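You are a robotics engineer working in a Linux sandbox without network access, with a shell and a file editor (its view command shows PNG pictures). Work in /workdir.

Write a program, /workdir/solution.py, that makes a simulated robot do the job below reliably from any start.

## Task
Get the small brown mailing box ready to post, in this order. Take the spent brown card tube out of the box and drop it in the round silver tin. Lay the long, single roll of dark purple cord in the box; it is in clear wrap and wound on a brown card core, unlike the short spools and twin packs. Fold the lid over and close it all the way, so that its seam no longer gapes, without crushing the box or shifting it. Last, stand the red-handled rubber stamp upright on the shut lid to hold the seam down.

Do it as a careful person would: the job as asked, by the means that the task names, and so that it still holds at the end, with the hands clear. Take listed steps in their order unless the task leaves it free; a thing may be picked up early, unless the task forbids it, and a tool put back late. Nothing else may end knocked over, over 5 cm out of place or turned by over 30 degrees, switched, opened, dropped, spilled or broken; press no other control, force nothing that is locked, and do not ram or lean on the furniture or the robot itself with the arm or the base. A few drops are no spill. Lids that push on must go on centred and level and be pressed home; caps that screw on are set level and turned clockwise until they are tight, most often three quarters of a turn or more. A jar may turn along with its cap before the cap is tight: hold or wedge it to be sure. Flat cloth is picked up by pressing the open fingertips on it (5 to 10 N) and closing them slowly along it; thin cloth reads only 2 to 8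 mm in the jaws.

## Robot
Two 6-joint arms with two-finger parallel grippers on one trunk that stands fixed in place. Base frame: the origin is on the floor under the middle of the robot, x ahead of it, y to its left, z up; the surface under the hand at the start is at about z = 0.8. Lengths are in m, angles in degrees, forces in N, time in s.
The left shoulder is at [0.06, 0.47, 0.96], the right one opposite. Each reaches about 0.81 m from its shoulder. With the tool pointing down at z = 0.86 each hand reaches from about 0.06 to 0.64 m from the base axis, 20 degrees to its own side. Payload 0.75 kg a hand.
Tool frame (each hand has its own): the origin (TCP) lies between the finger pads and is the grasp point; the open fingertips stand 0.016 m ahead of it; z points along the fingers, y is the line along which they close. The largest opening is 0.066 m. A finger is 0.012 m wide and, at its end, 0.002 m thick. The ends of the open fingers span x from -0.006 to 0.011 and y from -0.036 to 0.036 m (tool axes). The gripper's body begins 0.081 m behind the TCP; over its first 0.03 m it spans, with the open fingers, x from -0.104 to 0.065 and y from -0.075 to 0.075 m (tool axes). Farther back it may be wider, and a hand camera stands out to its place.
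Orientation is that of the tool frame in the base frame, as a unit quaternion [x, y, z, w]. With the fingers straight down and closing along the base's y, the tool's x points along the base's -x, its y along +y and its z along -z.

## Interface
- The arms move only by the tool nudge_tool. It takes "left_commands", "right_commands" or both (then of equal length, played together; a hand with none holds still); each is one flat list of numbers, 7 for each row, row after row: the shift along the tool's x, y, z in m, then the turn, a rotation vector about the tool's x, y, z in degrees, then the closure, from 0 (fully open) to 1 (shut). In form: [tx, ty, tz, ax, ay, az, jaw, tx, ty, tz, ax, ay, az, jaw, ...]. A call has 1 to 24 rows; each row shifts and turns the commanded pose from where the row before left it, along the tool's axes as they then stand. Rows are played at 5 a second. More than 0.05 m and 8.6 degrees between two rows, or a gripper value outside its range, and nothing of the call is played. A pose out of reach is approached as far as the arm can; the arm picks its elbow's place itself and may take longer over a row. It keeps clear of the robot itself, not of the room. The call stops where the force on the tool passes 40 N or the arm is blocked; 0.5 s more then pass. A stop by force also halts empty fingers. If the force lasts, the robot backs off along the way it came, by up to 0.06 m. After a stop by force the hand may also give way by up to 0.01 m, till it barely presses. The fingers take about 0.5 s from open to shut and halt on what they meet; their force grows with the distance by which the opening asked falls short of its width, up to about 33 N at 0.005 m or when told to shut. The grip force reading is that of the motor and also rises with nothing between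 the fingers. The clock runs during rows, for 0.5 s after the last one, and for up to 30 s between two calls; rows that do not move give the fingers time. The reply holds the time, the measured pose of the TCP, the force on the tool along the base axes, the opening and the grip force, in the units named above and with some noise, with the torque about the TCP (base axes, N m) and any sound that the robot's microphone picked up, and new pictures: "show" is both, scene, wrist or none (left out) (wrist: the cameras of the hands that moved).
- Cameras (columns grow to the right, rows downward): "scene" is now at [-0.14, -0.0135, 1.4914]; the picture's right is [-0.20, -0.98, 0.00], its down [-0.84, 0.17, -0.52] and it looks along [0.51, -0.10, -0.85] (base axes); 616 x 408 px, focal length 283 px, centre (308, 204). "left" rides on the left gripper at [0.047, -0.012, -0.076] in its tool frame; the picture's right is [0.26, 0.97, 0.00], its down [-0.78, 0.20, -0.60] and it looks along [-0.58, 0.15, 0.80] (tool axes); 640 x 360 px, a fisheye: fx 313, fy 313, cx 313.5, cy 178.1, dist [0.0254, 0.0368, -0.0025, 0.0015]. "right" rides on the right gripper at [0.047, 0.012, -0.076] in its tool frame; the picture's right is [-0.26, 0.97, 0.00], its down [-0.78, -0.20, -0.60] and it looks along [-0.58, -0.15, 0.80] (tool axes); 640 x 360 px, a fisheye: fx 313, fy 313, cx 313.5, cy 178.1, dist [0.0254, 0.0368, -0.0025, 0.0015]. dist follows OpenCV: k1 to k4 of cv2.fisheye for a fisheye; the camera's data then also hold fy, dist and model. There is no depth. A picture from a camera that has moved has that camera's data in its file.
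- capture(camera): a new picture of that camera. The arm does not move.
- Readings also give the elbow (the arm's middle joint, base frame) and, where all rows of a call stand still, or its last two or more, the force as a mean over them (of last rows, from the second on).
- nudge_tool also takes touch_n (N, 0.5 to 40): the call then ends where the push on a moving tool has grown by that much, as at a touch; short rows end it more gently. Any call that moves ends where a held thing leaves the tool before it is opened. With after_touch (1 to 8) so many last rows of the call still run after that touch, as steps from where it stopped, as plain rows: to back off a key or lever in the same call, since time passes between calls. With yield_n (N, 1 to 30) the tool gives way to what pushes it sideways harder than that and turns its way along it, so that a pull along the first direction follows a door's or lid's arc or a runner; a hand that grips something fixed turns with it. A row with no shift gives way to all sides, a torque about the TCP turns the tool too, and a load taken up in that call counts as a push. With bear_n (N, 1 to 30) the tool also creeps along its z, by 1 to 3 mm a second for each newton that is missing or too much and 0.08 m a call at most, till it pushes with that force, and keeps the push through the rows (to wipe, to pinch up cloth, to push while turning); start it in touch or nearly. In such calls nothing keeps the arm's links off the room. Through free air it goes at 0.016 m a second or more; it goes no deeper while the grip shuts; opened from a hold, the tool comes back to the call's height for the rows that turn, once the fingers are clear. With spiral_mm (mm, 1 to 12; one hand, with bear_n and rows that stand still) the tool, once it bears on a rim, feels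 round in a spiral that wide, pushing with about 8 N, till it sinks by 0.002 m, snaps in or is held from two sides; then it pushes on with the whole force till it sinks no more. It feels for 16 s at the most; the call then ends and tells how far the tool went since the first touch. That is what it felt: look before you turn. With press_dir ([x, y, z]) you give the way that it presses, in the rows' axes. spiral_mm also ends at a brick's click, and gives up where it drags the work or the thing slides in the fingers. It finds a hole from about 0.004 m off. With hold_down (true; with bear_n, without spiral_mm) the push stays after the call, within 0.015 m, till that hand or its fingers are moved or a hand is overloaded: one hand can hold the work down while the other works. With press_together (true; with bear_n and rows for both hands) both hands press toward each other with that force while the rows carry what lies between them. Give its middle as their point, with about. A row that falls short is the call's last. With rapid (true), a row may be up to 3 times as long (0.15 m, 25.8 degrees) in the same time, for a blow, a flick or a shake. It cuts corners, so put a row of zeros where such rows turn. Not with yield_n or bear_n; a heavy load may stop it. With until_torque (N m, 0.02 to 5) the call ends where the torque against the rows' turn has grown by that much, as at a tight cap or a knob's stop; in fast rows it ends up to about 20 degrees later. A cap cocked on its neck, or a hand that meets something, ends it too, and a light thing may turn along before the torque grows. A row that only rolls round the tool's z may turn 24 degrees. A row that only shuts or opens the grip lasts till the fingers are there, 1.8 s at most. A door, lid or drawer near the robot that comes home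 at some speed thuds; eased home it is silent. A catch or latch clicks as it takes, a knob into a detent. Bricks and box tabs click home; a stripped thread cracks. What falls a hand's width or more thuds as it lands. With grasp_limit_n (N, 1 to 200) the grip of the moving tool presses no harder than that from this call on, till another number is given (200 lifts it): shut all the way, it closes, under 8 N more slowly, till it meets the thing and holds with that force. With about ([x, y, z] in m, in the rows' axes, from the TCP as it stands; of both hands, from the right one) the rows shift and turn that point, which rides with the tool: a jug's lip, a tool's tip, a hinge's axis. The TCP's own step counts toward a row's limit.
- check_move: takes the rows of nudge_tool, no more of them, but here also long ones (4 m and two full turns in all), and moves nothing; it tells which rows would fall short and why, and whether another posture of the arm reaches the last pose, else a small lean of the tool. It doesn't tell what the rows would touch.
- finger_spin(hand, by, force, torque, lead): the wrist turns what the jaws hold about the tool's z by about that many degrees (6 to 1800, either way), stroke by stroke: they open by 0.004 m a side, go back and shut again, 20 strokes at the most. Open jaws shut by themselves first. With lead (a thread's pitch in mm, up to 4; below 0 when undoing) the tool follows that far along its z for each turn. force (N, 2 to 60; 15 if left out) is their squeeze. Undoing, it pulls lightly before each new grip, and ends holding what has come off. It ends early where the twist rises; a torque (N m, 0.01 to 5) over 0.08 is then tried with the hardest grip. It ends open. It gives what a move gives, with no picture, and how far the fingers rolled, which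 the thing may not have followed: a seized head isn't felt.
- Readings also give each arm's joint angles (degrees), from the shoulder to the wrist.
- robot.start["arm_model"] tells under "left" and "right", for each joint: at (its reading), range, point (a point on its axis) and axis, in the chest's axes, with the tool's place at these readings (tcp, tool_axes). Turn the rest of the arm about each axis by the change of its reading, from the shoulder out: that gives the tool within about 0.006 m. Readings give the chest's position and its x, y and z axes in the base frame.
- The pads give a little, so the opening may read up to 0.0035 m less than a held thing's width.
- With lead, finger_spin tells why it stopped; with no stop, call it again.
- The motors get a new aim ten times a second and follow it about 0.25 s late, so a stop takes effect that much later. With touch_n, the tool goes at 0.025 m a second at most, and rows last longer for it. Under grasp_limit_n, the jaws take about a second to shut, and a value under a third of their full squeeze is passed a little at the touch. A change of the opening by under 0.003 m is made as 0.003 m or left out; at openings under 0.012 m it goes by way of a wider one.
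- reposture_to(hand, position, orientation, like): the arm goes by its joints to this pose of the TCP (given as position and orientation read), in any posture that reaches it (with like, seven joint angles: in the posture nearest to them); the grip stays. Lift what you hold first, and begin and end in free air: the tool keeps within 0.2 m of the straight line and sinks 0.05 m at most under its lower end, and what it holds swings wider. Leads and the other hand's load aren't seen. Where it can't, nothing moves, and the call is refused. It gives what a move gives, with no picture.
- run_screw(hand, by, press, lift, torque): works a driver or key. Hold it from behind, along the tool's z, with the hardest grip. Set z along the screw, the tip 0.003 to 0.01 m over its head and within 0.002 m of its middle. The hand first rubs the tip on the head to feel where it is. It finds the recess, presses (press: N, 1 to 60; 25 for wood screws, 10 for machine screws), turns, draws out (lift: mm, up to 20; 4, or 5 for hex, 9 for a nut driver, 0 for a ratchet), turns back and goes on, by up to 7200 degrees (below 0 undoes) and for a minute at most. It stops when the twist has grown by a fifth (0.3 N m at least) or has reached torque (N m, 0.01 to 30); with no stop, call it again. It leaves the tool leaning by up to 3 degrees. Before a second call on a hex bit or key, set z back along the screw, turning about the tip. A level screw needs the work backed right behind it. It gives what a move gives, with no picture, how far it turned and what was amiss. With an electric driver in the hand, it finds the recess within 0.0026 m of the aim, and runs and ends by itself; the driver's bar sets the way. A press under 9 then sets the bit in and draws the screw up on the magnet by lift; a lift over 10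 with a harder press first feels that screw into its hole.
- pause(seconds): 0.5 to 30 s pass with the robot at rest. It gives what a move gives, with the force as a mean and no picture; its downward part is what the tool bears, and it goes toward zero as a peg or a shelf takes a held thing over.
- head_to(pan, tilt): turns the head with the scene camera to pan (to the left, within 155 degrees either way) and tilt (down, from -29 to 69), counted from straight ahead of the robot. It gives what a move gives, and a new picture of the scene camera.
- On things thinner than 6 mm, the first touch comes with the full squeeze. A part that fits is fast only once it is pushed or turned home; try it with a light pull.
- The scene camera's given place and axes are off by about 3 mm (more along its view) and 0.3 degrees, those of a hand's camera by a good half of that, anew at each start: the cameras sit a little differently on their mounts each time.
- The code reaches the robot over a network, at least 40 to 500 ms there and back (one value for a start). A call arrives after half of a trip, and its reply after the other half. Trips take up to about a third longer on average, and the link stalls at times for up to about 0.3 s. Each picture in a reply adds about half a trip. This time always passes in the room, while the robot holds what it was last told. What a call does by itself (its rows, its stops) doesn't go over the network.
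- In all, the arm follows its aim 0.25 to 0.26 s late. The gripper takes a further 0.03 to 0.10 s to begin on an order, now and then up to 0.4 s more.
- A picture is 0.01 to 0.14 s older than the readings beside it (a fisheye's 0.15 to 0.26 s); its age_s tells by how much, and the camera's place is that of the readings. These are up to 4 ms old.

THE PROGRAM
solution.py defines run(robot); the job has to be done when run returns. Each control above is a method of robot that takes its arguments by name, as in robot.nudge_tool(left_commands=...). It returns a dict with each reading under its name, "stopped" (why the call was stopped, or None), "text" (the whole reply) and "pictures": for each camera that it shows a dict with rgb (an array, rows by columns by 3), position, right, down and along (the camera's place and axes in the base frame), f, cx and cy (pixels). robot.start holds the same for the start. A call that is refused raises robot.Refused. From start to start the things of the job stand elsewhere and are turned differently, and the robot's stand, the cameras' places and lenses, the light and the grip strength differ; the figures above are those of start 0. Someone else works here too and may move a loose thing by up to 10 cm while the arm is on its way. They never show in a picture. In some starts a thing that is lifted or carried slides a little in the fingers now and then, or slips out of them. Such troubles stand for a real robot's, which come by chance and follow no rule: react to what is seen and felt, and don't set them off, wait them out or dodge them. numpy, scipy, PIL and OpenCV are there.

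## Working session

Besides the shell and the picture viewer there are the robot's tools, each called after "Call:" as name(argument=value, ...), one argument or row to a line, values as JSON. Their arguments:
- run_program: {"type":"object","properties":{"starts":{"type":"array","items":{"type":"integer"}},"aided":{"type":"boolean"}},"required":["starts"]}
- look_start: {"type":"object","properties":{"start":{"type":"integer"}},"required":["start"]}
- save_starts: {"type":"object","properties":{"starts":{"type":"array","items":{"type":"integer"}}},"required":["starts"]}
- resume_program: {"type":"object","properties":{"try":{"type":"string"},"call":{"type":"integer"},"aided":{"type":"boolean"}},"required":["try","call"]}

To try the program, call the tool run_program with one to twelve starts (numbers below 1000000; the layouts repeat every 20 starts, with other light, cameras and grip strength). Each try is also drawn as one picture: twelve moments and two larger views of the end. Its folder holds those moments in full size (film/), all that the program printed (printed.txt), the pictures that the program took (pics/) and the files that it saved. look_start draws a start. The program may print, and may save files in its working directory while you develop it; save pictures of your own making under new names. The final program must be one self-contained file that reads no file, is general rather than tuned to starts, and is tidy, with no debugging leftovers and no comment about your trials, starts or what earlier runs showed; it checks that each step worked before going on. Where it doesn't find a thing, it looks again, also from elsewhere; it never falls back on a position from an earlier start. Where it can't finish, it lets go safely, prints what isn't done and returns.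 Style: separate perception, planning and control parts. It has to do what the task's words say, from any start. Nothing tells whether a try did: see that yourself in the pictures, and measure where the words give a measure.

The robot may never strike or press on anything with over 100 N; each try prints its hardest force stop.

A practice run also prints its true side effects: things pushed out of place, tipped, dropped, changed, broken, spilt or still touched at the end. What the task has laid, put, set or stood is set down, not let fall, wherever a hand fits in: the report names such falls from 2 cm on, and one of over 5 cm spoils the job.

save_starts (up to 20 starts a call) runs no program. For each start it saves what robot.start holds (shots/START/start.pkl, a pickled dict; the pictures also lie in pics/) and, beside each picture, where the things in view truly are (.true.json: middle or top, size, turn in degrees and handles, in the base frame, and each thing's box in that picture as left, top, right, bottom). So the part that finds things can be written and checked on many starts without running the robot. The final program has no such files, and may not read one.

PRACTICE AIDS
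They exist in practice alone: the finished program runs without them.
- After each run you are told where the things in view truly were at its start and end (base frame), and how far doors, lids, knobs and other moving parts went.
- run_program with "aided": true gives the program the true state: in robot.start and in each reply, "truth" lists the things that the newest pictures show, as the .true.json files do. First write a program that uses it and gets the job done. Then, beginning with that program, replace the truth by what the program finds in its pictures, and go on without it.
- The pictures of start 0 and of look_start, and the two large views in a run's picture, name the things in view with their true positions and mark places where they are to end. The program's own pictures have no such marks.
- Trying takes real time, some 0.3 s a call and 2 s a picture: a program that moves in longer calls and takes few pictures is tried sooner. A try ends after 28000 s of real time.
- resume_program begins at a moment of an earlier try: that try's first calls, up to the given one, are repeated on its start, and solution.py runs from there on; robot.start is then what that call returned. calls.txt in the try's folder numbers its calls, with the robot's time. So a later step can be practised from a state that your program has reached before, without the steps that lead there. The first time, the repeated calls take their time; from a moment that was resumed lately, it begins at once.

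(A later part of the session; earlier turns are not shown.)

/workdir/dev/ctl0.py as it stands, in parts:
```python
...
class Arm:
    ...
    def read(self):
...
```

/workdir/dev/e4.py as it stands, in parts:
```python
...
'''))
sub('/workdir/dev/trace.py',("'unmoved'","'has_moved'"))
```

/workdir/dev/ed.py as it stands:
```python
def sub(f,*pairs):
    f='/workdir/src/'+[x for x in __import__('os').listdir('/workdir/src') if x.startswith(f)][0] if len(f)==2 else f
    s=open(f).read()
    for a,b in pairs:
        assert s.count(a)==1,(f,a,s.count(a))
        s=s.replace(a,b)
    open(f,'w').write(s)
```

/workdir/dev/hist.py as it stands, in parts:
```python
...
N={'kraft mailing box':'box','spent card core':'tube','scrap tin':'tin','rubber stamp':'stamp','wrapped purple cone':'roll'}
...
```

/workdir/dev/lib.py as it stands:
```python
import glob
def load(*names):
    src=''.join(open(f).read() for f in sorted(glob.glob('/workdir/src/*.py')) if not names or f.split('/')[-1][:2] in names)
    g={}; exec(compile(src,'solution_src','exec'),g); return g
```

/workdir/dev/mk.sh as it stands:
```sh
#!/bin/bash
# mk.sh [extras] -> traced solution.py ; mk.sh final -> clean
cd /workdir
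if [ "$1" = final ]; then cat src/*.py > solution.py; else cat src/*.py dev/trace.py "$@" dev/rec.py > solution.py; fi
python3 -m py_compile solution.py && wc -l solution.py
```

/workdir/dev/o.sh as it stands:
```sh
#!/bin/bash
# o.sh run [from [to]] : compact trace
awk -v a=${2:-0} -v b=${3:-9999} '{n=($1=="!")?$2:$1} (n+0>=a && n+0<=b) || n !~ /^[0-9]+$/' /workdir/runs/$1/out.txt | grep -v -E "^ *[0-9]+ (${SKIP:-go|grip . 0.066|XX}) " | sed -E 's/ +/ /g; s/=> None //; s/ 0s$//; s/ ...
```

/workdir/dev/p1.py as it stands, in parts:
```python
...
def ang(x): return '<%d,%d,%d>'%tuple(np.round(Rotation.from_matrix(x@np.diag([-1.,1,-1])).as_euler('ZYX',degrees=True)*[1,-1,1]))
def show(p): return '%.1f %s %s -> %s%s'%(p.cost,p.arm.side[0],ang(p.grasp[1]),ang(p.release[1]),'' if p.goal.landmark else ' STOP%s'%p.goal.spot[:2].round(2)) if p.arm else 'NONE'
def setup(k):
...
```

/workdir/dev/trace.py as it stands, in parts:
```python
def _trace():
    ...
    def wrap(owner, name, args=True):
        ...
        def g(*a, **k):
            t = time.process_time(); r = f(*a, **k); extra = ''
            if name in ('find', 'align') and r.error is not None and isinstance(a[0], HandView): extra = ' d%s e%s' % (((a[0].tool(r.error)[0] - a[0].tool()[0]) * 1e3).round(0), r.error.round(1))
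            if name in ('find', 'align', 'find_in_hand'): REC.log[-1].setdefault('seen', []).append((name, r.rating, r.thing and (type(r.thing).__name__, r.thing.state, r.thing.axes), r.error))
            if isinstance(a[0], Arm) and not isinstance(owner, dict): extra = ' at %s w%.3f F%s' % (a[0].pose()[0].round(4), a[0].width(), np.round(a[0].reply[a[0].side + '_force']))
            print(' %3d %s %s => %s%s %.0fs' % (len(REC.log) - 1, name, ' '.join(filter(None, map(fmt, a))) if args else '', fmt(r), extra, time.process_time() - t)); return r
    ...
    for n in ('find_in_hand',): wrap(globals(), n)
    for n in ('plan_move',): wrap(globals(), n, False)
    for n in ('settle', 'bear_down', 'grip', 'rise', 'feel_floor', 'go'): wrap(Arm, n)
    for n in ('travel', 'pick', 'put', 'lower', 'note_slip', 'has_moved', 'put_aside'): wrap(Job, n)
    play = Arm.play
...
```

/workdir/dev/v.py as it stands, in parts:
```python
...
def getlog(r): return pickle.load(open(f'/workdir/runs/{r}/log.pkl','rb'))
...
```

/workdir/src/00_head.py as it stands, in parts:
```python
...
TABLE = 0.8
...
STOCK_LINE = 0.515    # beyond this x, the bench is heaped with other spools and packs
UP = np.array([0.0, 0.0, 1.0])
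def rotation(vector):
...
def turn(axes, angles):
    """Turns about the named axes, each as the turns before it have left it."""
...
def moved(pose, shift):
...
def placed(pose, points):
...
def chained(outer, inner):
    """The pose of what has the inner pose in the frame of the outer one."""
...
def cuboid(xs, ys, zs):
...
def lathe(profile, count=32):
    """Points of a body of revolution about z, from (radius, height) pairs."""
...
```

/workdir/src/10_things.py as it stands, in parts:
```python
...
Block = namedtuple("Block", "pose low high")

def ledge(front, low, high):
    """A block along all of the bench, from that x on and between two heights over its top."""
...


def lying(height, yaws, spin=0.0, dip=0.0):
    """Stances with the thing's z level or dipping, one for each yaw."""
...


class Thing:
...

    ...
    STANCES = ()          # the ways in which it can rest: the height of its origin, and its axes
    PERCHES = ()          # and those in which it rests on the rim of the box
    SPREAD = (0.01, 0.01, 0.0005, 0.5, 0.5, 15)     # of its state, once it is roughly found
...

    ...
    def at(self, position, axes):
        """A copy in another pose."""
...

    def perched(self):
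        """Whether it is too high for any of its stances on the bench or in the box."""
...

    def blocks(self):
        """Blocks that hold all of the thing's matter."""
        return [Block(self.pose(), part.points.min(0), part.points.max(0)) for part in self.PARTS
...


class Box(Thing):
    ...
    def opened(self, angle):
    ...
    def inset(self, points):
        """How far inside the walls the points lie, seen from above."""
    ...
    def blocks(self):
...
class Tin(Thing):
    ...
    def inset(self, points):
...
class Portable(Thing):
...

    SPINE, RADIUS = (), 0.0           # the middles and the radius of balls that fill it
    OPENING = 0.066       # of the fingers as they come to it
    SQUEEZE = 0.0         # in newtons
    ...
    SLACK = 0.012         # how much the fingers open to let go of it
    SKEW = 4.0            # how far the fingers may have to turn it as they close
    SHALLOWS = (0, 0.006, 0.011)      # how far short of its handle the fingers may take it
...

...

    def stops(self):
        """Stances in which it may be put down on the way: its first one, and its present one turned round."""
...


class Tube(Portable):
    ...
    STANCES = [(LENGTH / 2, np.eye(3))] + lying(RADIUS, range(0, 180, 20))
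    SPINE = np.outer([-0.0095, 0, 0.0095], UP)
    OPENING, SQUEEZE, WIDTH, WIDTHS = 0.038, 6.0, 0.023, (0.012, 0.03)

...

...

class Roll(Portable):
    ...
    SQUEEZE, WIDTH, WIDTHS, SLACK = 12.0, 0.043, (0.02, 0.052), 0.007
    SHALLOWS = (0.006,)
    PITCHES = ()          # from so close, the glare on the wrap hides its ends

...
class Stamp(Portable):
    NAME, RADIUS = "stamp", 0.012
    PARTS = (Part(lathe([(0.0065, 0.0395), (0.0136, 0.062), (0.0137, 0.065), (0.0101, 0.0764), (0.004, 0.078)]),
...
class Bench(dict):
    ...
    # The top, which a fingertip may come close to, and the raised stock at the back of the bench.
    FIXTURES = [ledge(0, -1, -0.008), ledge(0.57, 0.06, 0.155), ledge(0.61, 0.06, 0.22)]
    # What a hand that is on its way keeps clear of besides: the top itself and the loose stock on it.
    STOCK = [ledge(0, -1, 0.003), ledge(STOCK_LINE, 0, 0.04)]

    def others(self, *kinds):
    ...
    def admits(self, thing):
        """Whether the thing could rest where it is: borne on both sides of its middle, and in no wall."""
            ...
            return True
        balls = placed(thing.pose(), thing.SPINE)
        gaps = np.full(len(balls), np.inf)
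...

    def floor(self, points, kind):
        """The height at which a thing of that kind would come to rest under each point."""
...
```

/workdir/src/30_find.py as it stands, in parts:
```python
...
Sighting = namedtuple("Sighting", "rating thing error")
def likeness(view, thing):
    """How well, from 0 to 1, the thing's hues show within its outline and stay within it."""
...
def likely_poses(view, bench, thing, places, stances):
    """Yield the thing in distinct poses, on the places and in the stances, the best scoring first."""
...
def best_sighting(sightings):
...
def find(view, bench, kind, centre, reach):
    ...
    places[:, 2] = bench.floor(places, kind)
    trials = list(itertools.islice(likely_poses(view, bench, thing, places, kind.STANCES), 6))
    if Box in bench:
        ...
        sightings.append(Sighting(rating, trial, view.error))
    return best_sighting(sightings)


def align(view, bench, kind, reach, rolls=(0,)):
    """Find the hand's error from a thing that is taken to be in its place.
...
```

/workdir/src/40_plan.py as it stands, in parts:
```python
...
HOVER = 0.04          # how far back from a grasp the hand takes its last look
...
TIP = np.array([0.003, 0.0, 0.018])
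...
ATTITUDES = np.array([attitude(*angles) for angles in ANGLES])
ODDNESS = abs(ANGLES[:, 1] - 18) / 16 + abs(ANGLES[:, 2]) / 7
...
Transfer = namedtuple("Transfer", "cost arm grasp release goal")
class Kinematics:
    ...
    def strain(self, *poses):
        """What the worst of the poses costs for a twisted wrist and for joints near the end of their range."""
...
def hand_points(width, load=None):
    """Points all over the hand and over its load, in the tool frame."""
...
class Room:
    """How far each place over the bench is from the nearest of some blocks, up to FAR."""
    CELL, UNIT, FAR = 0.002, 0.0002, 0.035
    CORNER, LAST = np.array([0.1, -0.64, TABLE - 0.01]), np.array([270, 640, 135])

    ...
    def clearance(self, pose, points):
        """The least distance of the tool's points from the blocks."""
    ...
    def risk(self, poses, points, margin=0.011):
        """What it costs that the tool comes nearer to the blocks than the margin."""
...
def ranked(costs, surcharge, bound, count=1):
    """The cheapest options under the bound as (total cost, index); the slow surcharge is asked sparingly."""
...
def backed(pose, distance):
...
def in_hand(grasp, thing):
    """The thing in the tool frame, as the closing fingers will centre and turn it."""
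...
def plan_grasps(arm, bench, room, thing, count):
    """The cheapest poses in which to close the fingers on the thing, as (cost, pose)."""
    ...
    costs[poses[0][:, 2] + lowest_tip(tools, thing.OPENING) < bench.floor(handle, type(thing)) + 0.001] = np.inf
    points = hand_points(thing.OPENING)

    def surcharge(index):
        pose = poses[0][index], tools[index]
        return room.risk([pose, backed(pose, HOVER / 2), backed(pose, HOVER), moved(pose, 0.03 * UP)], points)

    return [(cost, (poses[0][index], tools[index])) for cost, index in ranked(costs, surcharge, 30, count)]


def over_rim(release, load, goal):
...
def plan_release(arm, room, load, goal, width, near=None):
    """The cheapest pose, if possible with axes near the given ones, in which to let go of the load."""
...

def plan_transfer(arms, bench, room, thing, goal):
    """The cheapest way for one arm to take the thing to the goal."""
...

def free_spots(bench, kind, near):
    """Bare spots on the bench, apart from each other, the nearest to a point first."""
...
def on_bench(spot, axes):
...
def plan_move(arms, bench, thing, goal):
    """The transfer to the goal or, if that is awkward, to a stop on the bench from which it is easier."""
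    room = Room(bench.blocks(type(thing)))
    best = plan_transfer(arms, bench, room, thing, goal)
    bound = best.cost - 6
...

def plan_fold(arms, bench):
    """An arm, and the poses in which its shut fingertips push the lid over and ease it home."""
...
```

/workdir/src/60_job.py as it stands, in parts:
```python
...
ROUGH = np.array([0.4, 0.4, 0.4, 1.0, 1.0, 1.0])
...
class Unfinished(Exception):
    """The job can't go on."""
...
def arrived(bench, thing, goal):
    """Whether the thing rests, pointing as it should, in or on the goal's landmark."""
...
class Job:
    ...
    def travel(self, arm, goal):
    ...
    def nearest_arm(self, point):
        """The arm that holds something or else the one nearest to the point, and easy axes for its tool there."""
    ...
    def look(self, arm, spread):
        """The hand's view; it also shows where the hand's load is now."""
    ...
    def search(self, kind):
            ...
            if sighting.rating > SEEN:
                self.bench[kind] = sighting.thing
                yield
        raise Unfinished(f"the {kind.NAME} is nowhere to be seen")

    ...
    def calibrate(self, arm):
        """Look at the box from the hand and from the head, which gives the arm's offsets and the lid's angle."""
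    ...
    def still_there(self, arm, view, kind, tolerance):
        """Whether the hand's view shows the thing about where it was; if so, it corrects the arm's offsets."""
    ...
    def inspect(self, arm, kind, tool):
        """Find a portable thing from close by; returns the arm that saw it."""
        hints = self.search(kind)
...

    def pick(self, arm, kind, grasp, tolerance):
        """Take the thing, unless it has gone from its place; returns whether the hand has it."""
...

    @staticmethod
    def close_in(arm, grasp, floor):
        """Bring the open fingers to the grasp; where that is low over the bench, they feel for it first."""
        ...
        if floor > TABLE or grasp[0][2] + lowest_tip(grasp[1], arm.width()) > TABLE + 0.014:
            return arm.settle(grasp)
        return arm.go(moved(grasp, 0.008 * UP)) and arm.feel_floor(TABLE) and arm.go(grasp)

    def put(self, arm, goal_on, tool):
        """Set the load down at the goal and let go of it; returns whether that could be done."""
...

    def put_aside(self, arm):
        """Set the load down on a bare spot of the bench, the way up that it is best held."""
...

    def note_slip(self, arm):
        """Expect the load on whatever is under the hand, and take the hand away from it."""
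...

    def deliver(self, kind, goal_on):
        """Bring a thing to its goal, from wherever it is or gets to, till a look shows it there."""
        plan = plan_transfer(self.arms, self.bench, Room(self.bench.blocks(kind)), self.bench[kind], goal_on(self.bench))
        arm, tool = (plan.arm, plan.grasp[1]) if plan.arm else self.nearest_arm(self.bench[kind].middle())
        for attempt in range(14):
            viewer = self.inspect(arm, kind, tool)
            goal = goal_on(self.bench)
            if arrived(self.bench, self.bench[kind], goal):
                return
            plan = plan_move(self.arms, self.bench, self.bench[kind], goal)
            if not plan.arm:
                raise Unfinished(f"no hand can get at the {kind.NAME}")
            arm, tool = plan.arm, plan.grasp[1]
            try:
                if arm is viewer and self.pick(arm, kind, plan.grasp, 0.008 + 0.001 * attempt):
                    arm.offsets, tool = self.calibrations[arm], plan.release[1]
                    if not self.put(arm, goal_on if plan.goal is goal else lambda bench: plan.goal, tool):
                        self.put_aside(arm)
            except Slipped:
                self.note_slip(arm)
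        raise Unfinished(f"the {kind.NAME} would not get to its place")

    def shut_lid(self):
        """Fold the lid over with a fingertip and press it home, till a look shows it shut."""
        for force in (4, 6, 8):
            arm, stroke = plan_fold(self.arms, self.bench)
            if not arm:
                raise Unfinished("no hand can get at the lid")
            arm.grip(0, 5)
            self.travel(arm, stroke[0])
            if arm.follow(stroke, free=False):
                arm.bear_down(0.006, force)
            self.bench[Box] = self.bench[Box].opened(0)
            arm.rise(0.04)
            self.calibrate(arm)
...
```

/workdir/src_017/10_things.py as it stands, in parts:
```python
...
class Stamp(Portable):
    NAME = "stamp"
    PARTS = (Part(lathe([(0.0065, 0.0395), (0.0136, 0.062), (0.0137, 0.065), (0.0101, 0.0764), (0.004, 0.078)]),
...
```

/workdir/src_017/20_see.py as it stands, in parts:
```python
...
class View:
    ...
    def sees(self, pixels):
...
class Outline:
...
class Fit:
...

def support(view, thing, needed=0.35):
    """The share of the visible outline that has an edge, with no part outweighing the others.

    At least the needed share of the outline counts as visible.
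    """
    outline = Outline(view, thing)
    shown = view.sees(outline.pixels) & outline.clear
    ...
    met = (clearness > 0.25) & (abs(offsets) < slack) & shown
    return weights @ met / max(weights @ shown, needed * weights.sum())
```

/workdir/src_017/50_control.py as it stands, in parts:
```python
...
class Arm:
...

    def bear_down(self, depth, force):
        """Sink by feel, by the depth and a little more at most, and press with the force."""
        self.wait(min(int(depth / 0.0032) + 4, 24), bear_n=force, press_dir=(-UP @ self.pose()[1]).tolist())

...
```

View /workdir/dev/m.png

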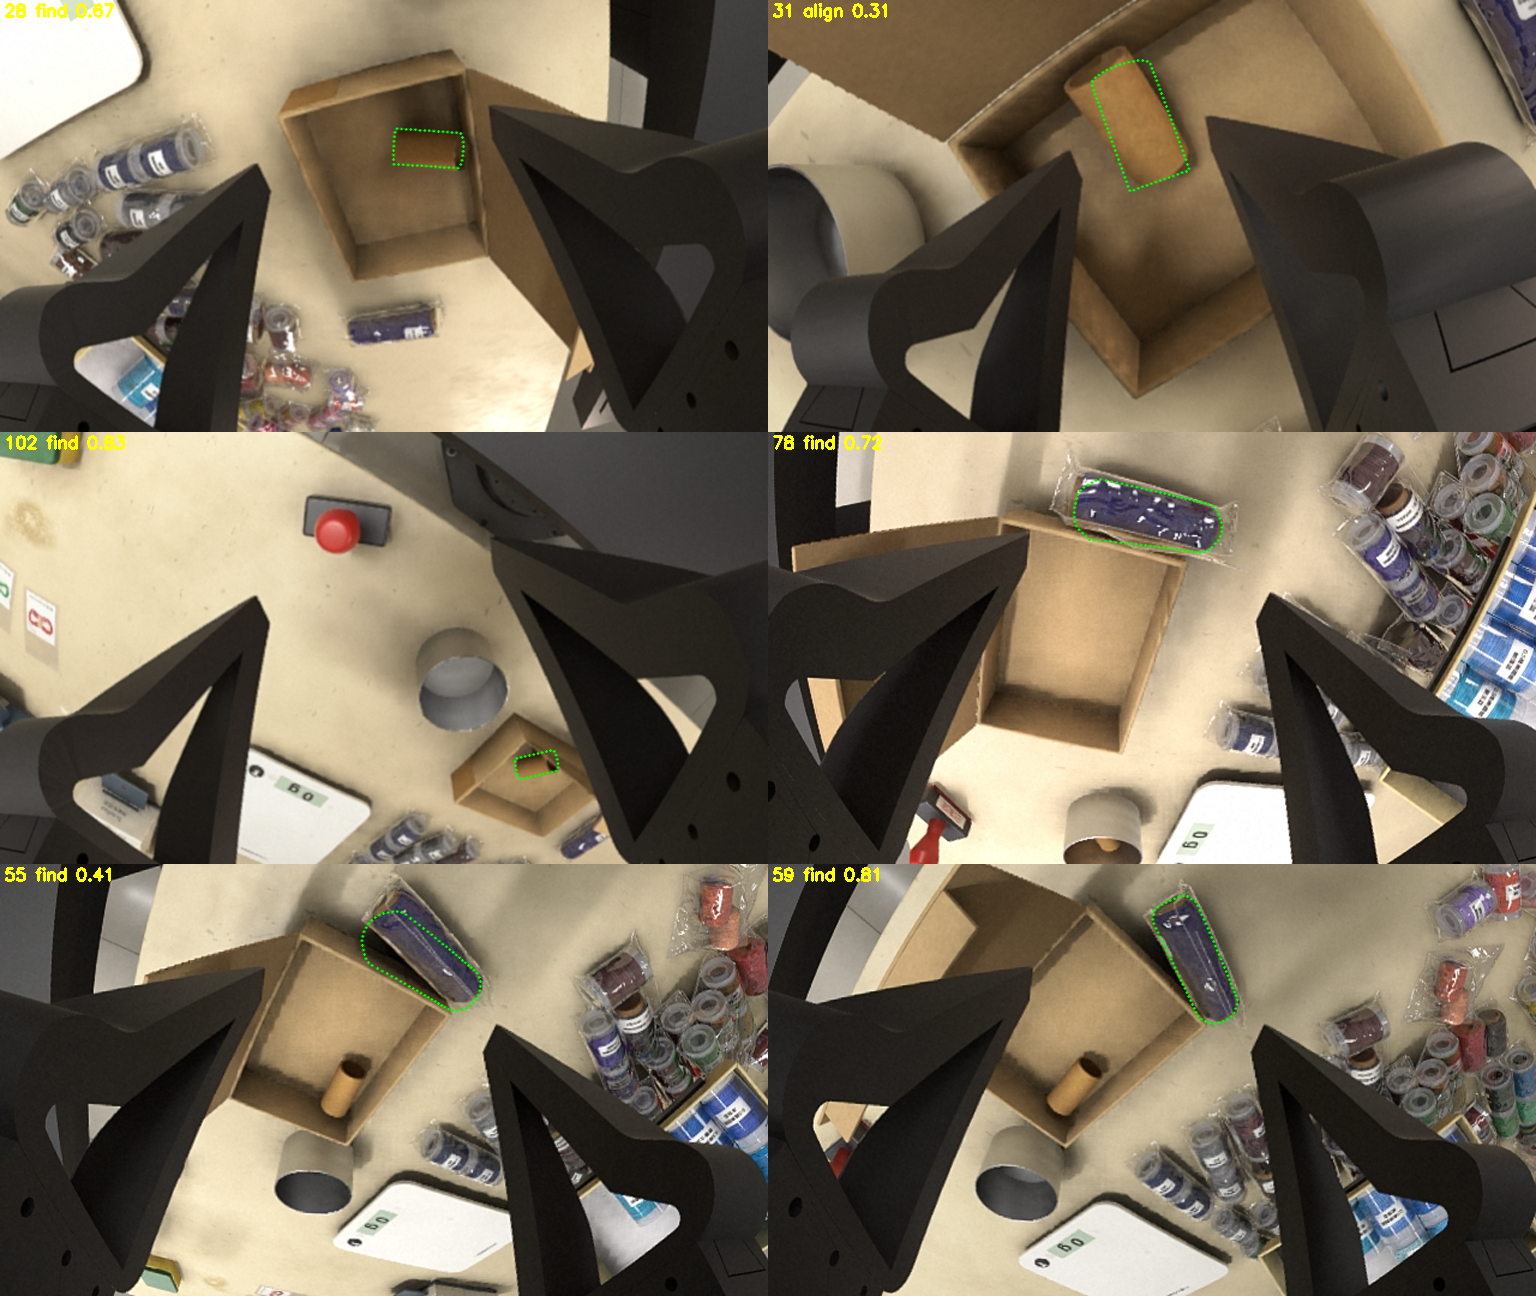

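```bash
cd /workdir/dev; cat > drops.py <<'E'
from v import *
import re
from hist import N
for r in sys.argv[1:]:
    log=getlog(r); out=open(f'/workdir/runs/{r}/out.txt').read()
    for m in re.finditer(r'(?:^ *(\d+) DROP (\w+).*?(\[.*\]))|(?:^! (\d+) .*held thing)',out,re.M):
        i=int(m[1] or m[4]); j=min(i+4,len(log)-1); T={}
        for s in log[:j+1]:
            for t in s.get('truth',[]):
                if t['name'] in N and 'centre' in t: T[N[t['name']]]=t
        k={'card':'tube','roll':'roll','stamp':'stamp',None:'roll'}[m[2]]; t=T[k]; b=T['box']
        print(r,i,'REAL' if m[4] else '',k,'rel box',((np.array(t['centre'])-[*b['centre'][:2],.8])*1e3).round().astype(int),'yaw',t['yaw'],'tilt',t['tilt'],'| box',b['centre'][:2],b['yaw'],'| rel tin',((np.array(t['centre'])-T['tin']['centre'])[:2]*1e3).round().astype(int) if k!='roll' else '')
E
python3 drops.py 018_start{40,41,43,44,46,48,49,57}; cd ..;  export SKIP='go|grip|travel|settle|rise|bear_down|feel_floor|lower|find_in_hand|has_moved|note_slip'; bash dev/o.sh 018_start57 50 150| cut -c1-125 | sed -E 's/ e\[.*\]//' | grep -v 'Box\[' | head -60
```

```text
018_start40 18  tube rel box [  27 -224   11] yaw 125.0 tilt 90 | box [0.39, 0.0] 90.0 | rel tin [-32  50]
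018_start40 41  roll rel box [ 33 125  14] yaw -119.0 tilt 91 | box [0.39, 0.0] 90.0 | rel tin 
018_start40 98  stamp rel box [ -63 -199   15] yaw 180.0 tilt 91 | box [0.392, 0.0] 90.0 | rel tin [-120   75]
018_start41 22  tube rel box [-26 -18  25] yaw -86.0 tilt 57 | box [0.39, 0.0] 90.0 | rel tin [ 37 135]
018_start41 145  stamp rel box [ -91 -259   39] yaw 115.0 tilt 0 | box [0.39, 0.001] 90.0 | rel tin [ -28 -105]
018_start43 16  tube rel box [ 10 -16  25] yaw -97.0 tilt 0 | box [0.39, 0.0] 90.0 | rel tin [-53 279]
018_start43 58  roll rel box [41 43 56] yaw -151.0 tilt 91 | box [0.39, 0.0] 90.0 | rel tin 
018_start43 115  stamp rel box [  16 -162   39] yaw 100.0 tilt 0 | box [0.391, 0.0] 90.0 | rel tin [-46 133]
018_start44 20  tube rel box [  57 -245   15] yaw -164.0 tilt 90 | box [0.39, 0.0] 90.0 | rel tin [ 2 -2]
018_start44 47  roll rel box [44 38 56] yaw 20.0 tilt 91 | box [0.39, 0.0] 90.0 | rel tin 
018_start44 94  stamp rel box [ 114 -101   15] yaw -57.0 tilt 91 | box [0.394, 0.0] 90.0 | rel tin [ 63 142]
018_start46 19  tube rel box [ 29 -37  15] yaw 5.0 tilt 90 | box [0.39, 0.0] 90.0 | rel tin [-21 100]
018_start46 45  roll rel box [34 89 22] yaw 79.0 tilt 91 | box [0.39, -0.001] 90.0 | rel tin 
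018_start48 16  tube rel box [  37 -145   21] yaw -125.0 tilt 0 | box [0.39, 0.1] 90.0 | rel tin [-17 124]
018_start48 54  roll rel box [123 151  14] yaw -139.0 tilt 91 | box [0.39, 0.097] 88.0 | rel tin 
018_start48 103  stamp rel box [ -65 -154   39] yaw 84.0 tilt 0 | box [0.396, 0.094] 88.0 | rel tin [-113  108]
018_start49 28  tube rel box [  74 -143   11] yaw -148.0 tilt 90 | box [0.39, 0.1] 90.0 | rel tin [16 58]
018_start49 72  roll rel box [37 82 19] yaw 90.0 tilt 91 | box [0.389, 0.096] 89.0 | rel tin 
018_start57 29  tube rel box [-32  49  25] yaw -86.0 tilt 0 | box [0.387, 0.052] 89.0 | rel tin [-62 260]
018_start57 107  roll rel box [ 40 127  14] yaw -121.0 tilt 91 | box [0.382, 0.053] 92.0 | rel tin 
018_start57 156  stamp rel box [145 -57  15] yaw 111.0 tilt 91 | box [0.383, 0.052] 92.0 | rel tin [111 154]
 53 put L <-60,-40,0> => True 1s
 56 find => S(.90 Tube[.26 .3036 .8209] z[0 -0 1]) d[0 -0 0] 2s
 56 plan_move => T(1.6 L ([.26 .304 .833] <-45,10,0>) -> ([.26 .204 .833] <-30,10,0>) None) 12s
 59 align => S(1.00 Tube[.2602 .3038 .8209] z[0 -0 1]) d[-1 -1 1]
 63 pick L Tube ([.26 .304 .833] <-45,10,0>) .012 => True
 69 put L <-30,10,0> => True 1s
 72 find => S(.98 Tube[.2587 .2023 .821] z[0 0 1]) d[0 0 -0] 2s
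 72 plan_move => T(11.3 R ([.254 .195 .84] <75,50,-16>) -> ([.417 -.153 .853] <45,18,0>) Tin) 4s
 76 find => S(.92 Tube[.2643 .1983 .8208] z[0 -.01 1]) d[0 0 0] 2s
 76 plan_move => T(11.4 R ([.264 .198 .833] <45,50,0>) -> ([.419 -.151 .855] <45,18,0>) Tin) 4s
 79 align => S(1.00 Tube[.2646 .1988 .8208] z[0 -.01 1]) d[-4 1 2]
 83 pick R Tube ([.264 .198 .833] <45,50,0>) .014 => True
 86 align => S(.65 Tin[.4153 -.1553 .7999] z[0 0 1]) d[-4 3 4]
 91 put R <45,18,0> => True 2s
 94 align => S(.79 Tin[.4151 -.1551 .7999] z[0 0 1]) d[-1 2 5]
 94 find => S(.92 Tube[.4223 -.1501 .8157] z[.74 .67 -0]) d[-0 -0 -0] 1s
 97 find => S(.78 Roll[.4296 .2231 .815] z[1 .02 -0]) d[0 -0 0] 2s
 97 plan_move => T(8.7 L ([.429 .223 .821] <1,10,0>) -> ([.38 .056 .83] <-88,10,-16>) Box)
 100 align => S(.85 Roll[.4299 .2231 .815] z[1 .02 -0]) d[-1 -2 2]
 106 pick L Roll ([.429 .223 .821] <1,10,0>) .008 => True
 107 DROP roll of cord row 7 at [.43 .131 .903]
 110 find => S(.73 Tin[.4149 -.1549 .7999] z[0 0 1])
 113 find => S(.93 Roll[.4051 .1844 .8151] z[-.86 .52 0]) d[0 -0 0] 3s
 113 plan_move => T(8.0 L ([.404 .185 .821] <-31,10,0>) -> ([.374 .057 .83] <-85,10,-16>) Box)
 115 align => S(.88 Roll[.4053 .1843 .8151] z[-.86 .51 0]) d[-2 -0 1]
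 121 pick L Roll ([.404 .185 .821] <-31,10,0>) .009 => True
 128 put L <-85,10,-16> => True 1s
 131 find => S(.82 Roll[.3659 .0521 .819] z[-.12 .99 0]) d[-0 -0 -0] 3s
 146 find => S(.88 Stamp[.3516 -.0664 .7996] z[-0 -.01 1]) d[0 -0 1] 5s
 146 plan_move => T(.3 L ([.352 -.067 .863] <-60,18,0>) -> ([.4 .063 .905] <-45,18,0>) Box)
 148 align => S(.95 Stamp[.3521 -.0671 .7996] z[-0 -.01 1]) d[-0 -0 -0]
The box is ready to post.
```

```bash
cd /workdir; for r in 40 43 44 48 57; do echo $r $(grep -E "grip (left|right) 0 12" runs/018_start$r/out.txt | grep -oE 'w0\.[0-9]+'); done; python3 - <<'E'
import pickle,glob
D={}
for r in ('018_start40','018_start46','018_start44','018_start41'):
  for s in pickle.load(open(f'/workdir/runs/{r}/log.pkl','rb'))[:60]:
    for t in s.get('truth',[]):
        if 'centre' in t and 'size' in t: D.setdefault(t['name'],t)
for n,t in sorted(D.items(),key=lambda kv:kv[1]['centre'][1]):
    if t['centre'][0]<.8 and abs(t['centre'][1])<.62 and (t['foot_top_z'][1]>.85 and 'spool' not in n or 'scale' in n): print(n,t['centre'],t['size'],t['yaw'],t['foot_top_z'])
E
```

```text
40 w0.043 w0.037
43 w0.044 w0.040
44 w0.046 w0.043
48 w0.044 w0.027
57 w0.045 w0.040
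rubber stamp [0.276, -0.201, 0.839] [0.062, 0.03, 0.078] -111.0 [0.8, 0.878]
bench scale [0.63, -0.2, 0.809] [0.17, 0.22, 0.018] -90.0 [0.8, 0.818]
kraft sample tray [0.62, 0.08, 0.944] [0.173, 0.105, 0.038] -90.0 [0.892, 0.997]
blue cord cone [0.605, 0.5, 0.862] [0.052, 0.052, 0.125] -90.0 [0.8, 0.925]
```

```bash
cd /workdir; cat > /tmp/e.py <<'E'
import sys; sys.path.insert(0,'/workdir/dev')
from ed import sub
def between(f,a,b):
    import glob; s=open(glob.glob('/workdir/src/%s*'%f)[0]).read(); return s[s.index(a):s.index(b)]
sub('10',
(between('10','def ledge(','def lying('),'''def ledge(front, right, low, high):
    """A block on the bench that reaches from that x and y on, between two heights over its top."""
    return Block((TABLE * UP, np.eye(3)), (front, right, low), (1, 1, high))


'''),
('[ledge(0, -1, -0.008), ledge(0.57, 0.06, 0.155), ledge(0.61, 0.06, 0.22)]','''[ledge(0, -1, -1, -0.008), ledge(0.57, -0.03, 0.06, 0.155), ledge(0.61, -0.03, 0.06, 0.22),
                ledge(0.67, -1, 0, 0.22)]'''),
('[ledge(0, -1, 0.003), ledge(STOCK_LINE, 0, 0.04)]','[ledge(0, -1, -1, 0.003), ledge(STOCK_LINE, -1, 0, 0.04)]'),
('# and those in which it rests on the rim of the box','# and those in which it needs a wall to rest on or against'),
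(between('10','    def perched(self)','    def blocks(self):\n        """Blocks that hold'),''),
('''    SPINE, RADIUS = (), 0.0           # the middles and the radius of balls that fill it
''','''    SPINE, BALL = (), 0.0115          # the middles and the radius of balls that fill it
'''),
('''    SKEW = 4.0            # how''','''    FLAT = 0.0            # under this opening it is held the wrong way up
    SKEW = 4.0            # how'''),
('''    SPINE = np.outer([-0.0095, 0, 0.0095], UP)
''','''    PERCHES = lying(0.021, range(0, 360, 24), dip=35) + lying(0.0238, range(0, 360, 30), dip=60)
    SPINE = np.outer([-0.0095, 0, 0.0095], UP)
'''),
('NAME, RADIUS = "stamp", 0.012','NAME = "stamp"'),
('''    SHALLOWS = (0.006,)
''','''    FLAT = 0.035          # the wrap has a stiff fin, which holds the lid open if it stands up
    SHALLOWS = (0.006,)
'''),
('''    def stops(self):''','''    def balls(self):
        return placed(self.pose(), self.SPINE)

    def stops(self):'''),
(between('10','        balls = placed(thing.pose(), thing.SPINE)','    def floor(self, points, kind)'),'''        balls = thing.balls()
        gaps = self.wall_gaps(balls) - thing.BALL
        borne = np.minimum(gaps, balls[:, 2] - self.floor(balls, type(thing)) - thing.BALL) < 0.01
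        reach = (balls - balls.mean(0))[borne, :2] @ thing.pose()[1][:2, 2]
        return gaps.min() > -0.003 and (reach < 0.003).any() and (reach > -0.003).any()

    def wall_gaps(self, points):
        """How far the points are from the walls of the box and the tin."""
        gaps = np.full(np.shape(points)[:-1], np.inf)
        for container in self.others(Tube, Roll, Stamp):
            aside, above = abs(container.inset(points) + 0.0015) - 0.0015, points[..., 2] - TABLE - container.HEIGHT
            gaps = np.minimum(gaps, np.hypot(aside.clip(0), above.clip(0)))
        return gaps

'''),
)
sub('20',
('''def support(view, thing, needed=0.35):
    """The share of the visible outline that has an edge, with no part outweighing the others.

    At least the needed share of the outline counts as visible.
    """
''','''def exposure(view, thing):
    """The share of the outline of the thing's first part that nothing hides."""
    outline = Outline(view, thing)
    return np.mean((view.sees(outline.pixels) & outline.clear)[outline.parts == 0])


def support(view, thing):
    """The share of the visible outline that has an edge, with no part outweighing the others."""
'''),
('needed * weights.sum())','0.35 * weights.sum())'))
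sub('30',
(between('30','    trials = list(itertools','    return best_sighting(sightings)\n\n\ndef align'),'''    by_walls = places[bench.wall_gaps(places) < 0.035]
    error, sightings = view.error, []
    for spots, stances, perched in ((places, kind.STANCES, 0), (by_walls, kind.PERCHES, 1)):
        view.error = error
        for trial in list(itertools.islice(likely_poses(view, bench, thing, spots, stances), 6 - 2 * perched)):
            view.error, trial.spread = error, np.array(kind.SPREAD)
            trial.spread[2:5] += perched * np.array([0.002, 4, 4])
            rating = Fit(view, trial).refine() * likeness(view, trial) * bench.admits(trial)
            rating *= min(1, 0.2 + 1.3 * exposure(view, trial))
            surprise = (0.3 * np.linalg.norm(trial.middle()[:2] - centre[:2]) + 0.08 * perched
                        + 0.05 * abs(trial.axes[2, 2] - thing.axes[2, 2]) + 4 * max(0, trial.middle()[0] - STOCK_LINE))
            sightings.append(Sighting(rating - surprise, trial, view.error))
'''))
sub('40',
('np.array([270, 640, 135])','np.array([290, 640, 135])'),
('''    points = hand_points(thing.OPENING)

    def surcharge(index):
        pose = poses[0][index], tools[index]
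        return room.risk([pose, backed(pose, HOVER / 2), backed(pose, HOVER), moved(pose, 0.03 * UP)], points)
''','''    points = hand_points(thing.OPENING)
    between_tips = cuboid((-0.002, 0.007), np.arange(-0.5, 0.5, 0.04) * thing.OPENING, [0.017])

    def surcharge(index):
        pose = poses[0][index], tools[index]
        if room.clearance(pose, between_tips) < 0.001:
            return np.inf
        return room.risk([pose, backed(pose, HOVER / 2), backed(pose, HOVER), moved(pose, 0.03 * UP)], points)
'''),
(between('40','def plan_transfer(','def free_spots('),'''def plan_holds(arms, bench, room, thing):
    """The cheapest grasps of all arms, as (cost, arm, pose)."""
    holds = [(cost, arm, grasp) for arm in arms for cost, grasp in plan_grasps(arm, bench, room, thing, 60)]
    return sorted(holds, key=lambda hold: hold[0])


def plan_transfer(holds, room, thing, goal):
    """The cheapest way to take the thing to the goal by one of the holds."""
    best = Transfer(np.inf, None, None, None, goal)
    for cost, arm, grasp in holds:
        if cost < best.cost:
            extra, release = plan_release(arm, room, in_hand(grasp, thing), goal, thing.WIDTH)
            if cost + extra < best.cost:
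                best = Transfer(cost + extra, arm, grasp, release, goal)
    return best


'''),
(between('40','    best = plan_transfer(arms, bench, room, thing, goal)','def plan_fold('),'''    holds = plan_holds(arms, bench, room, thing)
    best = plan_transfer(holds, room, thing, goal)
    bound = best.cost - 6
    for spot in itertools.islice(free_spots(bench, type(thing), thing.middle()), 4):
        for height, axes in thing.stops():
            if holds and bound > max(12, holds[0][0] + 2):
                first, stopped = plan_transfer(holds, room, thing, on_bench(spot, axes)), thing.at(spot + height * UP, axes)
                if first.cost < bound:
                    onward = plan_transfer(plan_holds(arms, bench, room, stopped), room, stopped, goal)
                    if onward.cost < bound:
                        best, bound = first, max(first.cost, onward.cost)
    return best


def plan_nudge(arms, bench, thing):
    """An arm, the pose in which its shut fingertips stand behind the thing, and the shift that draws it out."""
    balls, room = thing.balls(), Room(bench.blocks(type(thing)))
    middle, ways = balls.mean(0), lathe([(1, 0)], 24)
    ahead = balls + np.multiply.outer([0.007, 0.014, 0.021], ways)[:, :, None]
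    openness = bench.wall_gaps(ahead).clip(0, 0.035) - 0.1 * abs(ahead[..., 0] - 0.36)
    way = ways[openness.mean((0, 2)).argmax()]
    for behind in np.arange(0.004, 0.07, 0.001):
        tip = middle - behind * way
        spans = np.linalg.norm((balls - tip)[:, :2], axis=1)
        tip[2] = balls[spans.argmin(), 2] + 0.4 * thing.BALL
        if spans.min() > thing.BALL + 0.012 or bench.wall_gaps(tip) < 0.0025:
            break
    shift = way * min(2 * behind + 0.004, 0.032)
    points = hand_points(0)
    points, poses = points[points[:, 2] < 0.005], (tip - ATTITUDES @ TIP, ATTITUDES)

    def surcharge(index):
        pose = poses[0][index], ATTITUDES[index]
        return room.risk([pose, backed(pose, HOVER / 2), backed(pose, HOVER), moved(pose, shift)], points, 0.009)

    options = []
    for arm in arms:
        costs = ODDNESS / 2 + 3 * abs(ATTITUDES[:, :, 0] @ way) + arm.kinematics.strain(poses, backed(poses, HOVER))
        options += [(cost, arm, (poses[0][index], ATTITUDES[index])) for cost, index in ranked(costs, surcharge, 35)]
    return *min(options, key=lambda option: option[0], default=(0, None, None))[1:], shift


'''))
sub('50',
('''    def bear_down(self, depth, force):''','''    def bear_down(self, depth, force, way=-UP):'''),
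('press_dir=(-UP @','press_dir=(way @'))
sub('60',
(between('60','    def pick(self','    @staticmethod'),'''    def hover(self, arm, kind, pose, tolerance):
        """Go short of the pose and look at the thing from there; returns whether it is still in its place."""
        if arm not in self.calibrations:
            self.calibrate(arm)
        arm.offsets = self.calibrations[arm]
        self.travel(arm, backed(pose, HOVER))
        arm.settle(backed(pose, HOVER), 0.004)
        return self.still_there(arm, self.look(arm, ROUGH), kind, tolerance)

    def pick(self, arm, kind, grasp, misses):
        """Take the thing; returns whether the hand has it. After two misses, it needn't show up in the last look."""
        thing = self.bench[kind]
        arm.grip(thing.OPENING)
        if not self.hover(arm, kind, grasp, 0.008 + 0.003 * misses) and misses < 2:
            return False
        if self.close_in(arm, grasp, self.bench.floor(thing.middle(), kind)):
            arm.grip(0, thing.SQUEEZE)
            if arm.holds(thing):
                arm.load = in_hand(arm.pose(), thing)
                arm.rise(0.025)
                arm.offsets = self.calibrations[arm]
                return True
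            arm.grip(thing.OPENING)
        arm.go(backed(grasp, HOVER))
        return False

    def nudge(self, kind):
        """Draw the thing into the open with a fingertip; returns whether a hand could get there."""
        arm, pose, shift = plan_nudge(self.arms, self.bench, self.bench[kind])
        if not arm:
            return False
        arm.grip(0, 5)
        self.hover(arm, kind, pose, 0.01)
        if arm.settle(backed(pose, 0.018)):
            arm.bear_down(0.007, 2, pose[1][:, 2])
            start = arm.pose()
            arm.follow(between(start, moved(start, shift + UP * max(0, pose[0][2] - start[0][2])), 0.004, 4), free=False)
        arm.rise(HOVER, -pose[1][:, 2])
        self.bench[kind] = self.bench[kind].at(*moved(self.bench[kind].pose(), shift / 2))
        return True

'''),
('''            return arm.settle(grasp)
''','''            return arm.settle(grasp) and np.linalg.norm(arm.pose()[0] - grasp[0]) < 0.009
'''),
(between('60','    def put_aside(self','    def note_slip('),'''    def put_aside(self, arm, tilt=0):
        """Set the load down on a bare spot of the bench, rolled over by the tilt."""
        thing = arm.load.at(*chained(arm.pose(), arm.load.pose()))
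        axes = max((axes for _, axes in thing.STANCES), key=lambda axes: abs(axes[:, 2] @ thing.axes[:, 2]))
        axes = axes * np.sign(axes[:, 2] @ thing.axes[:, 2]) if abs(axes[2, 2]) < 0.1 and tilt else axes
        for spot in itertools.islice(free_spots(self.bench, type(thing), thing.middle()), 4):
            tool = min((rotation(angle * thing.axes[:, 2]) @ arm.pose()[1] for angle in (tilt, -tilt)),
                       key=lambda tool: arm.kinematics.strain((spot, tool)))
            if self.put(arm, lambda bench: on_bench(spot, axes), tool):
                return
        raise Unfinished(f"there is no room to set the {thing.NAME} down")

'''),
(between('60','    def deliver(self','    def shut_lid('),'''    def deliver(self, kind, goal_on):
        """Bring a thing to its goal, from wherever it is or gets to, till a look shows it set down there."""
        room = Room(self.bench.blocks(kind))
        holds = plan_holds(self.arms, self.bench, room, self.bench[kind])
        plan = plan_transfer(holds, room, self.bench[kind], goal_on(self.bench))
        arm, tool = (plan.arm, plan.grasp[1]) if plan.arm else self.nearest_arm(self.bench[kind].middle())
        misses, fallen = 0, False
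        for rounds_left in reversed(range(16)):
            self.inspect(arm, kind, tool)
            goal = goal_on(self.bench)
            if arrived(self.bench, self.bench[kind], goal) and not (fallen and rounds_left > 4):
                return
            plan = plan_move(self.arms, self.bench, self.bench[kind], goal)
            if not plan.arm or misses > 2:
                if not self.nudge(kind) and not arrived(self.bench, self.bench[kind], goal):
                    break
                misses = 0
                continue
            arm, tool = plan.arm, plan.grasp[1]
            try:
                if not self.pick(arm, kind, plan.grasp, misses):
                    misses += 1
                    continue
                misses, fallen, tool = 0, False, plan.release[1]
                if arm.width() < kind.FLAT and rounds_left > 4:
                    self.put_aside(arm, 45)
                elif not self.put(arm, goal_on if plan.goal is goal else lambda bench: plan.goal, tool):
                    self.put_aside(arm)
            except Slipped:
                fallen = kind is not Tube
                self.note_slip(arm)
        raise Unfinished(f"the {kind.NAME} would not get to its place")

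'''),
('''        """Find a portable thing from close by; returns the arm that saw it."""''','''        """Find a portable thing from close by."""'''),
('''                self.bench[kind] = sighting.thing
                return arm
''','''                self.bench[kind] = sighting.thing
                return
'''),
)
sub('/workdir/dev/trace.py',("'put_aside'):","'put_aside', 'nudge'):"),("for n in ('plan_move',)","for n in ('plan_move', 'plan_nudge')"),
("            if isinstance(a[0], Arm) and","            if name == 'find': REC.log[-1].setdefault('finds', []).append(before)\n            if isinstance(a[0], Arm) and"),
("            t = time.process_time(); r","            if name == 'find': before = ([(k.__name__, x.state.copy(), x.axes) for k, x in a[1].items()], a[2].__name__, a[3], a[4], a[0].error.copy(), a[0].spread)\n            t = time.process_time(); r"))
E
python3 /tmp/e.py; bash dev/mk.sh; cd dev; cat > s4.py <<'E'
from p1 import *
def lie(K,x,y,z,yaw,dip=0): return K(np.array([x,y,z]),turn('ZY',[yaw,90+dip]))
arms,B0=setup(0)
cases=[('tube far wall',lie(Tube,.39+.049-.0115,-.01,.8155,90)),('tube 46',lie(Tube,.419,-.037,.8155,95)),('tube hinge',lie(Tube,.39-.049+.0115,.01,.8155,90)),('tube left',lie(Tube,.39,.067-.0115,.8155,0)),
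('tube corner',lie(Tube,.39-.049+.021,-.067+.0115,.8155,0)),('tube tin',lie(Tube,.417,-.224,.8115,35)),('tube lean',lie(Tube,.364,-.018,.825,0,33)),('tube under lid',lie(Tube,.338-.0115,0,.8115,90)),
('roll left',lie(Roll,.42,.07+.015,.8152,0)),('roll right',lie(Roll,.40,-.07-.015,.8152,0)),('roll in far',lie(Roll,.39+.049-.016,0,.8192,90)),('roll in hinge',lie(Roll,.39-.049+.016,0,.8192,90)),('roll out far',lie(Roll,.442+.016,0,.8152,90)),
('stamp 44',lie(Stamp,.508+.033,-.101+.02,.8145,-147)),('stamp 44b',lie(Stamp,.508-.033,-.101-.02,.8145,33))]
for n,t in cases:
    B=copy.deepcopy(B0); K=type(t); B[K]=t
    if K is not Tube: del B[Tube]
    if K is Stamp: B[Box]=B[Box].opened(0); del B[Roll]
    t0=time.time(); p=plan_move(arms,B,t,{Tube:in_tin,Roll:in_box,Stamp:on_lid}[K](B)); t1=time.time(); a,q,sh=plan_nudge(arms,B,t)
    print(n,B.admits(t),show(p),'%.0fs'%(t1-t0),'| nudge',a and (a.side[0],ang(q[1]),((placed(q,TIP)-t.balls().mean(0))*1e3).round().tolist()),(sh*1e3).round(),'%.0fs'%(time.time()-t1))
E
python3 s4.py
```

```text
1682 solution.py
tube far wall True NONE 1s | nudge None [-24.   0.   0.] 0s
tube 46 True NONE 1s | nudge None [-28.  16.   0.] 0s
tube hinge True NONE 1s | nudge ('l', '<-105,34,-24>', [-10.0, 0.0, 5.0]) [24.  0.  0.] 0s
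tube left True NONE 1s | nudge ('r', '<90,34,8>', [0.0, 9.0, 5.0]) [ -0. -22.   0.] 0s
tube corner True NONE 1s | nudge ('l', '<-135,42,8>', [-6.0, -10.0, 5.0]) [13. 23.  0.] 0s
tube tin True NONE 1s | nudge ('r', '<-90,42,0>', [22.0, -13.0, 5.0]) [-28.  16.   0.] 0s
tube lean True 19.9 r <0,-22,16> -> <30,-22,0> 6s | nudge ('r', '<150,42,0>', [-21.0, -0.0, 10.0]) [32.  0.  0.] 0s
tube under lid True NONE 1s | nudge ('l', '<-30,58,24>', [9.0, -0.0, 5.0]) [-22.   0.   0.] 0s
roll left True NONE 0s | nudge ('l', '<-90,34,0>', [3.0, -13.0, 5.0]) [-8. 29.  0.] 0s
roll right True NONE 1s | nudge ('r', '<90,34,0>', [3.0, 13.0, 5.0]) [ -8. -29.   0.] 0s
roll in far True NONE 1s | nudge ('r', '<0,10,8>', [14.0, -0.0, 5.0]) [-32.   0.   0.] 0s
roll in hinge True NONE 1s | nudge ('r', '<120,34,16>', [-14.0, -0.0, 5.0]) [32.  0.  0.] 0s
roll out far True NONE 1s | nudge ('r', '<105,58,8>', [-14.0, 0.0, 5.0]) [32.  0.  0.] 0s
stamp 44 True 10.7 r <33,26,0> -> <165,-64,0> 0s | nudge ('r', '<45,26,0>', [51.0, 0.0, 5.0]) [-32.   0.   0.] 0s
stamp 44b True 6.7 r <33,26,0> -> <103,26,0> STOP[ 0.34 -0.25] 1s | nudge ('r', '<45,34,0>', [49.0, 28.0, 5.0]) [-28. -16.   0.] 0s
```

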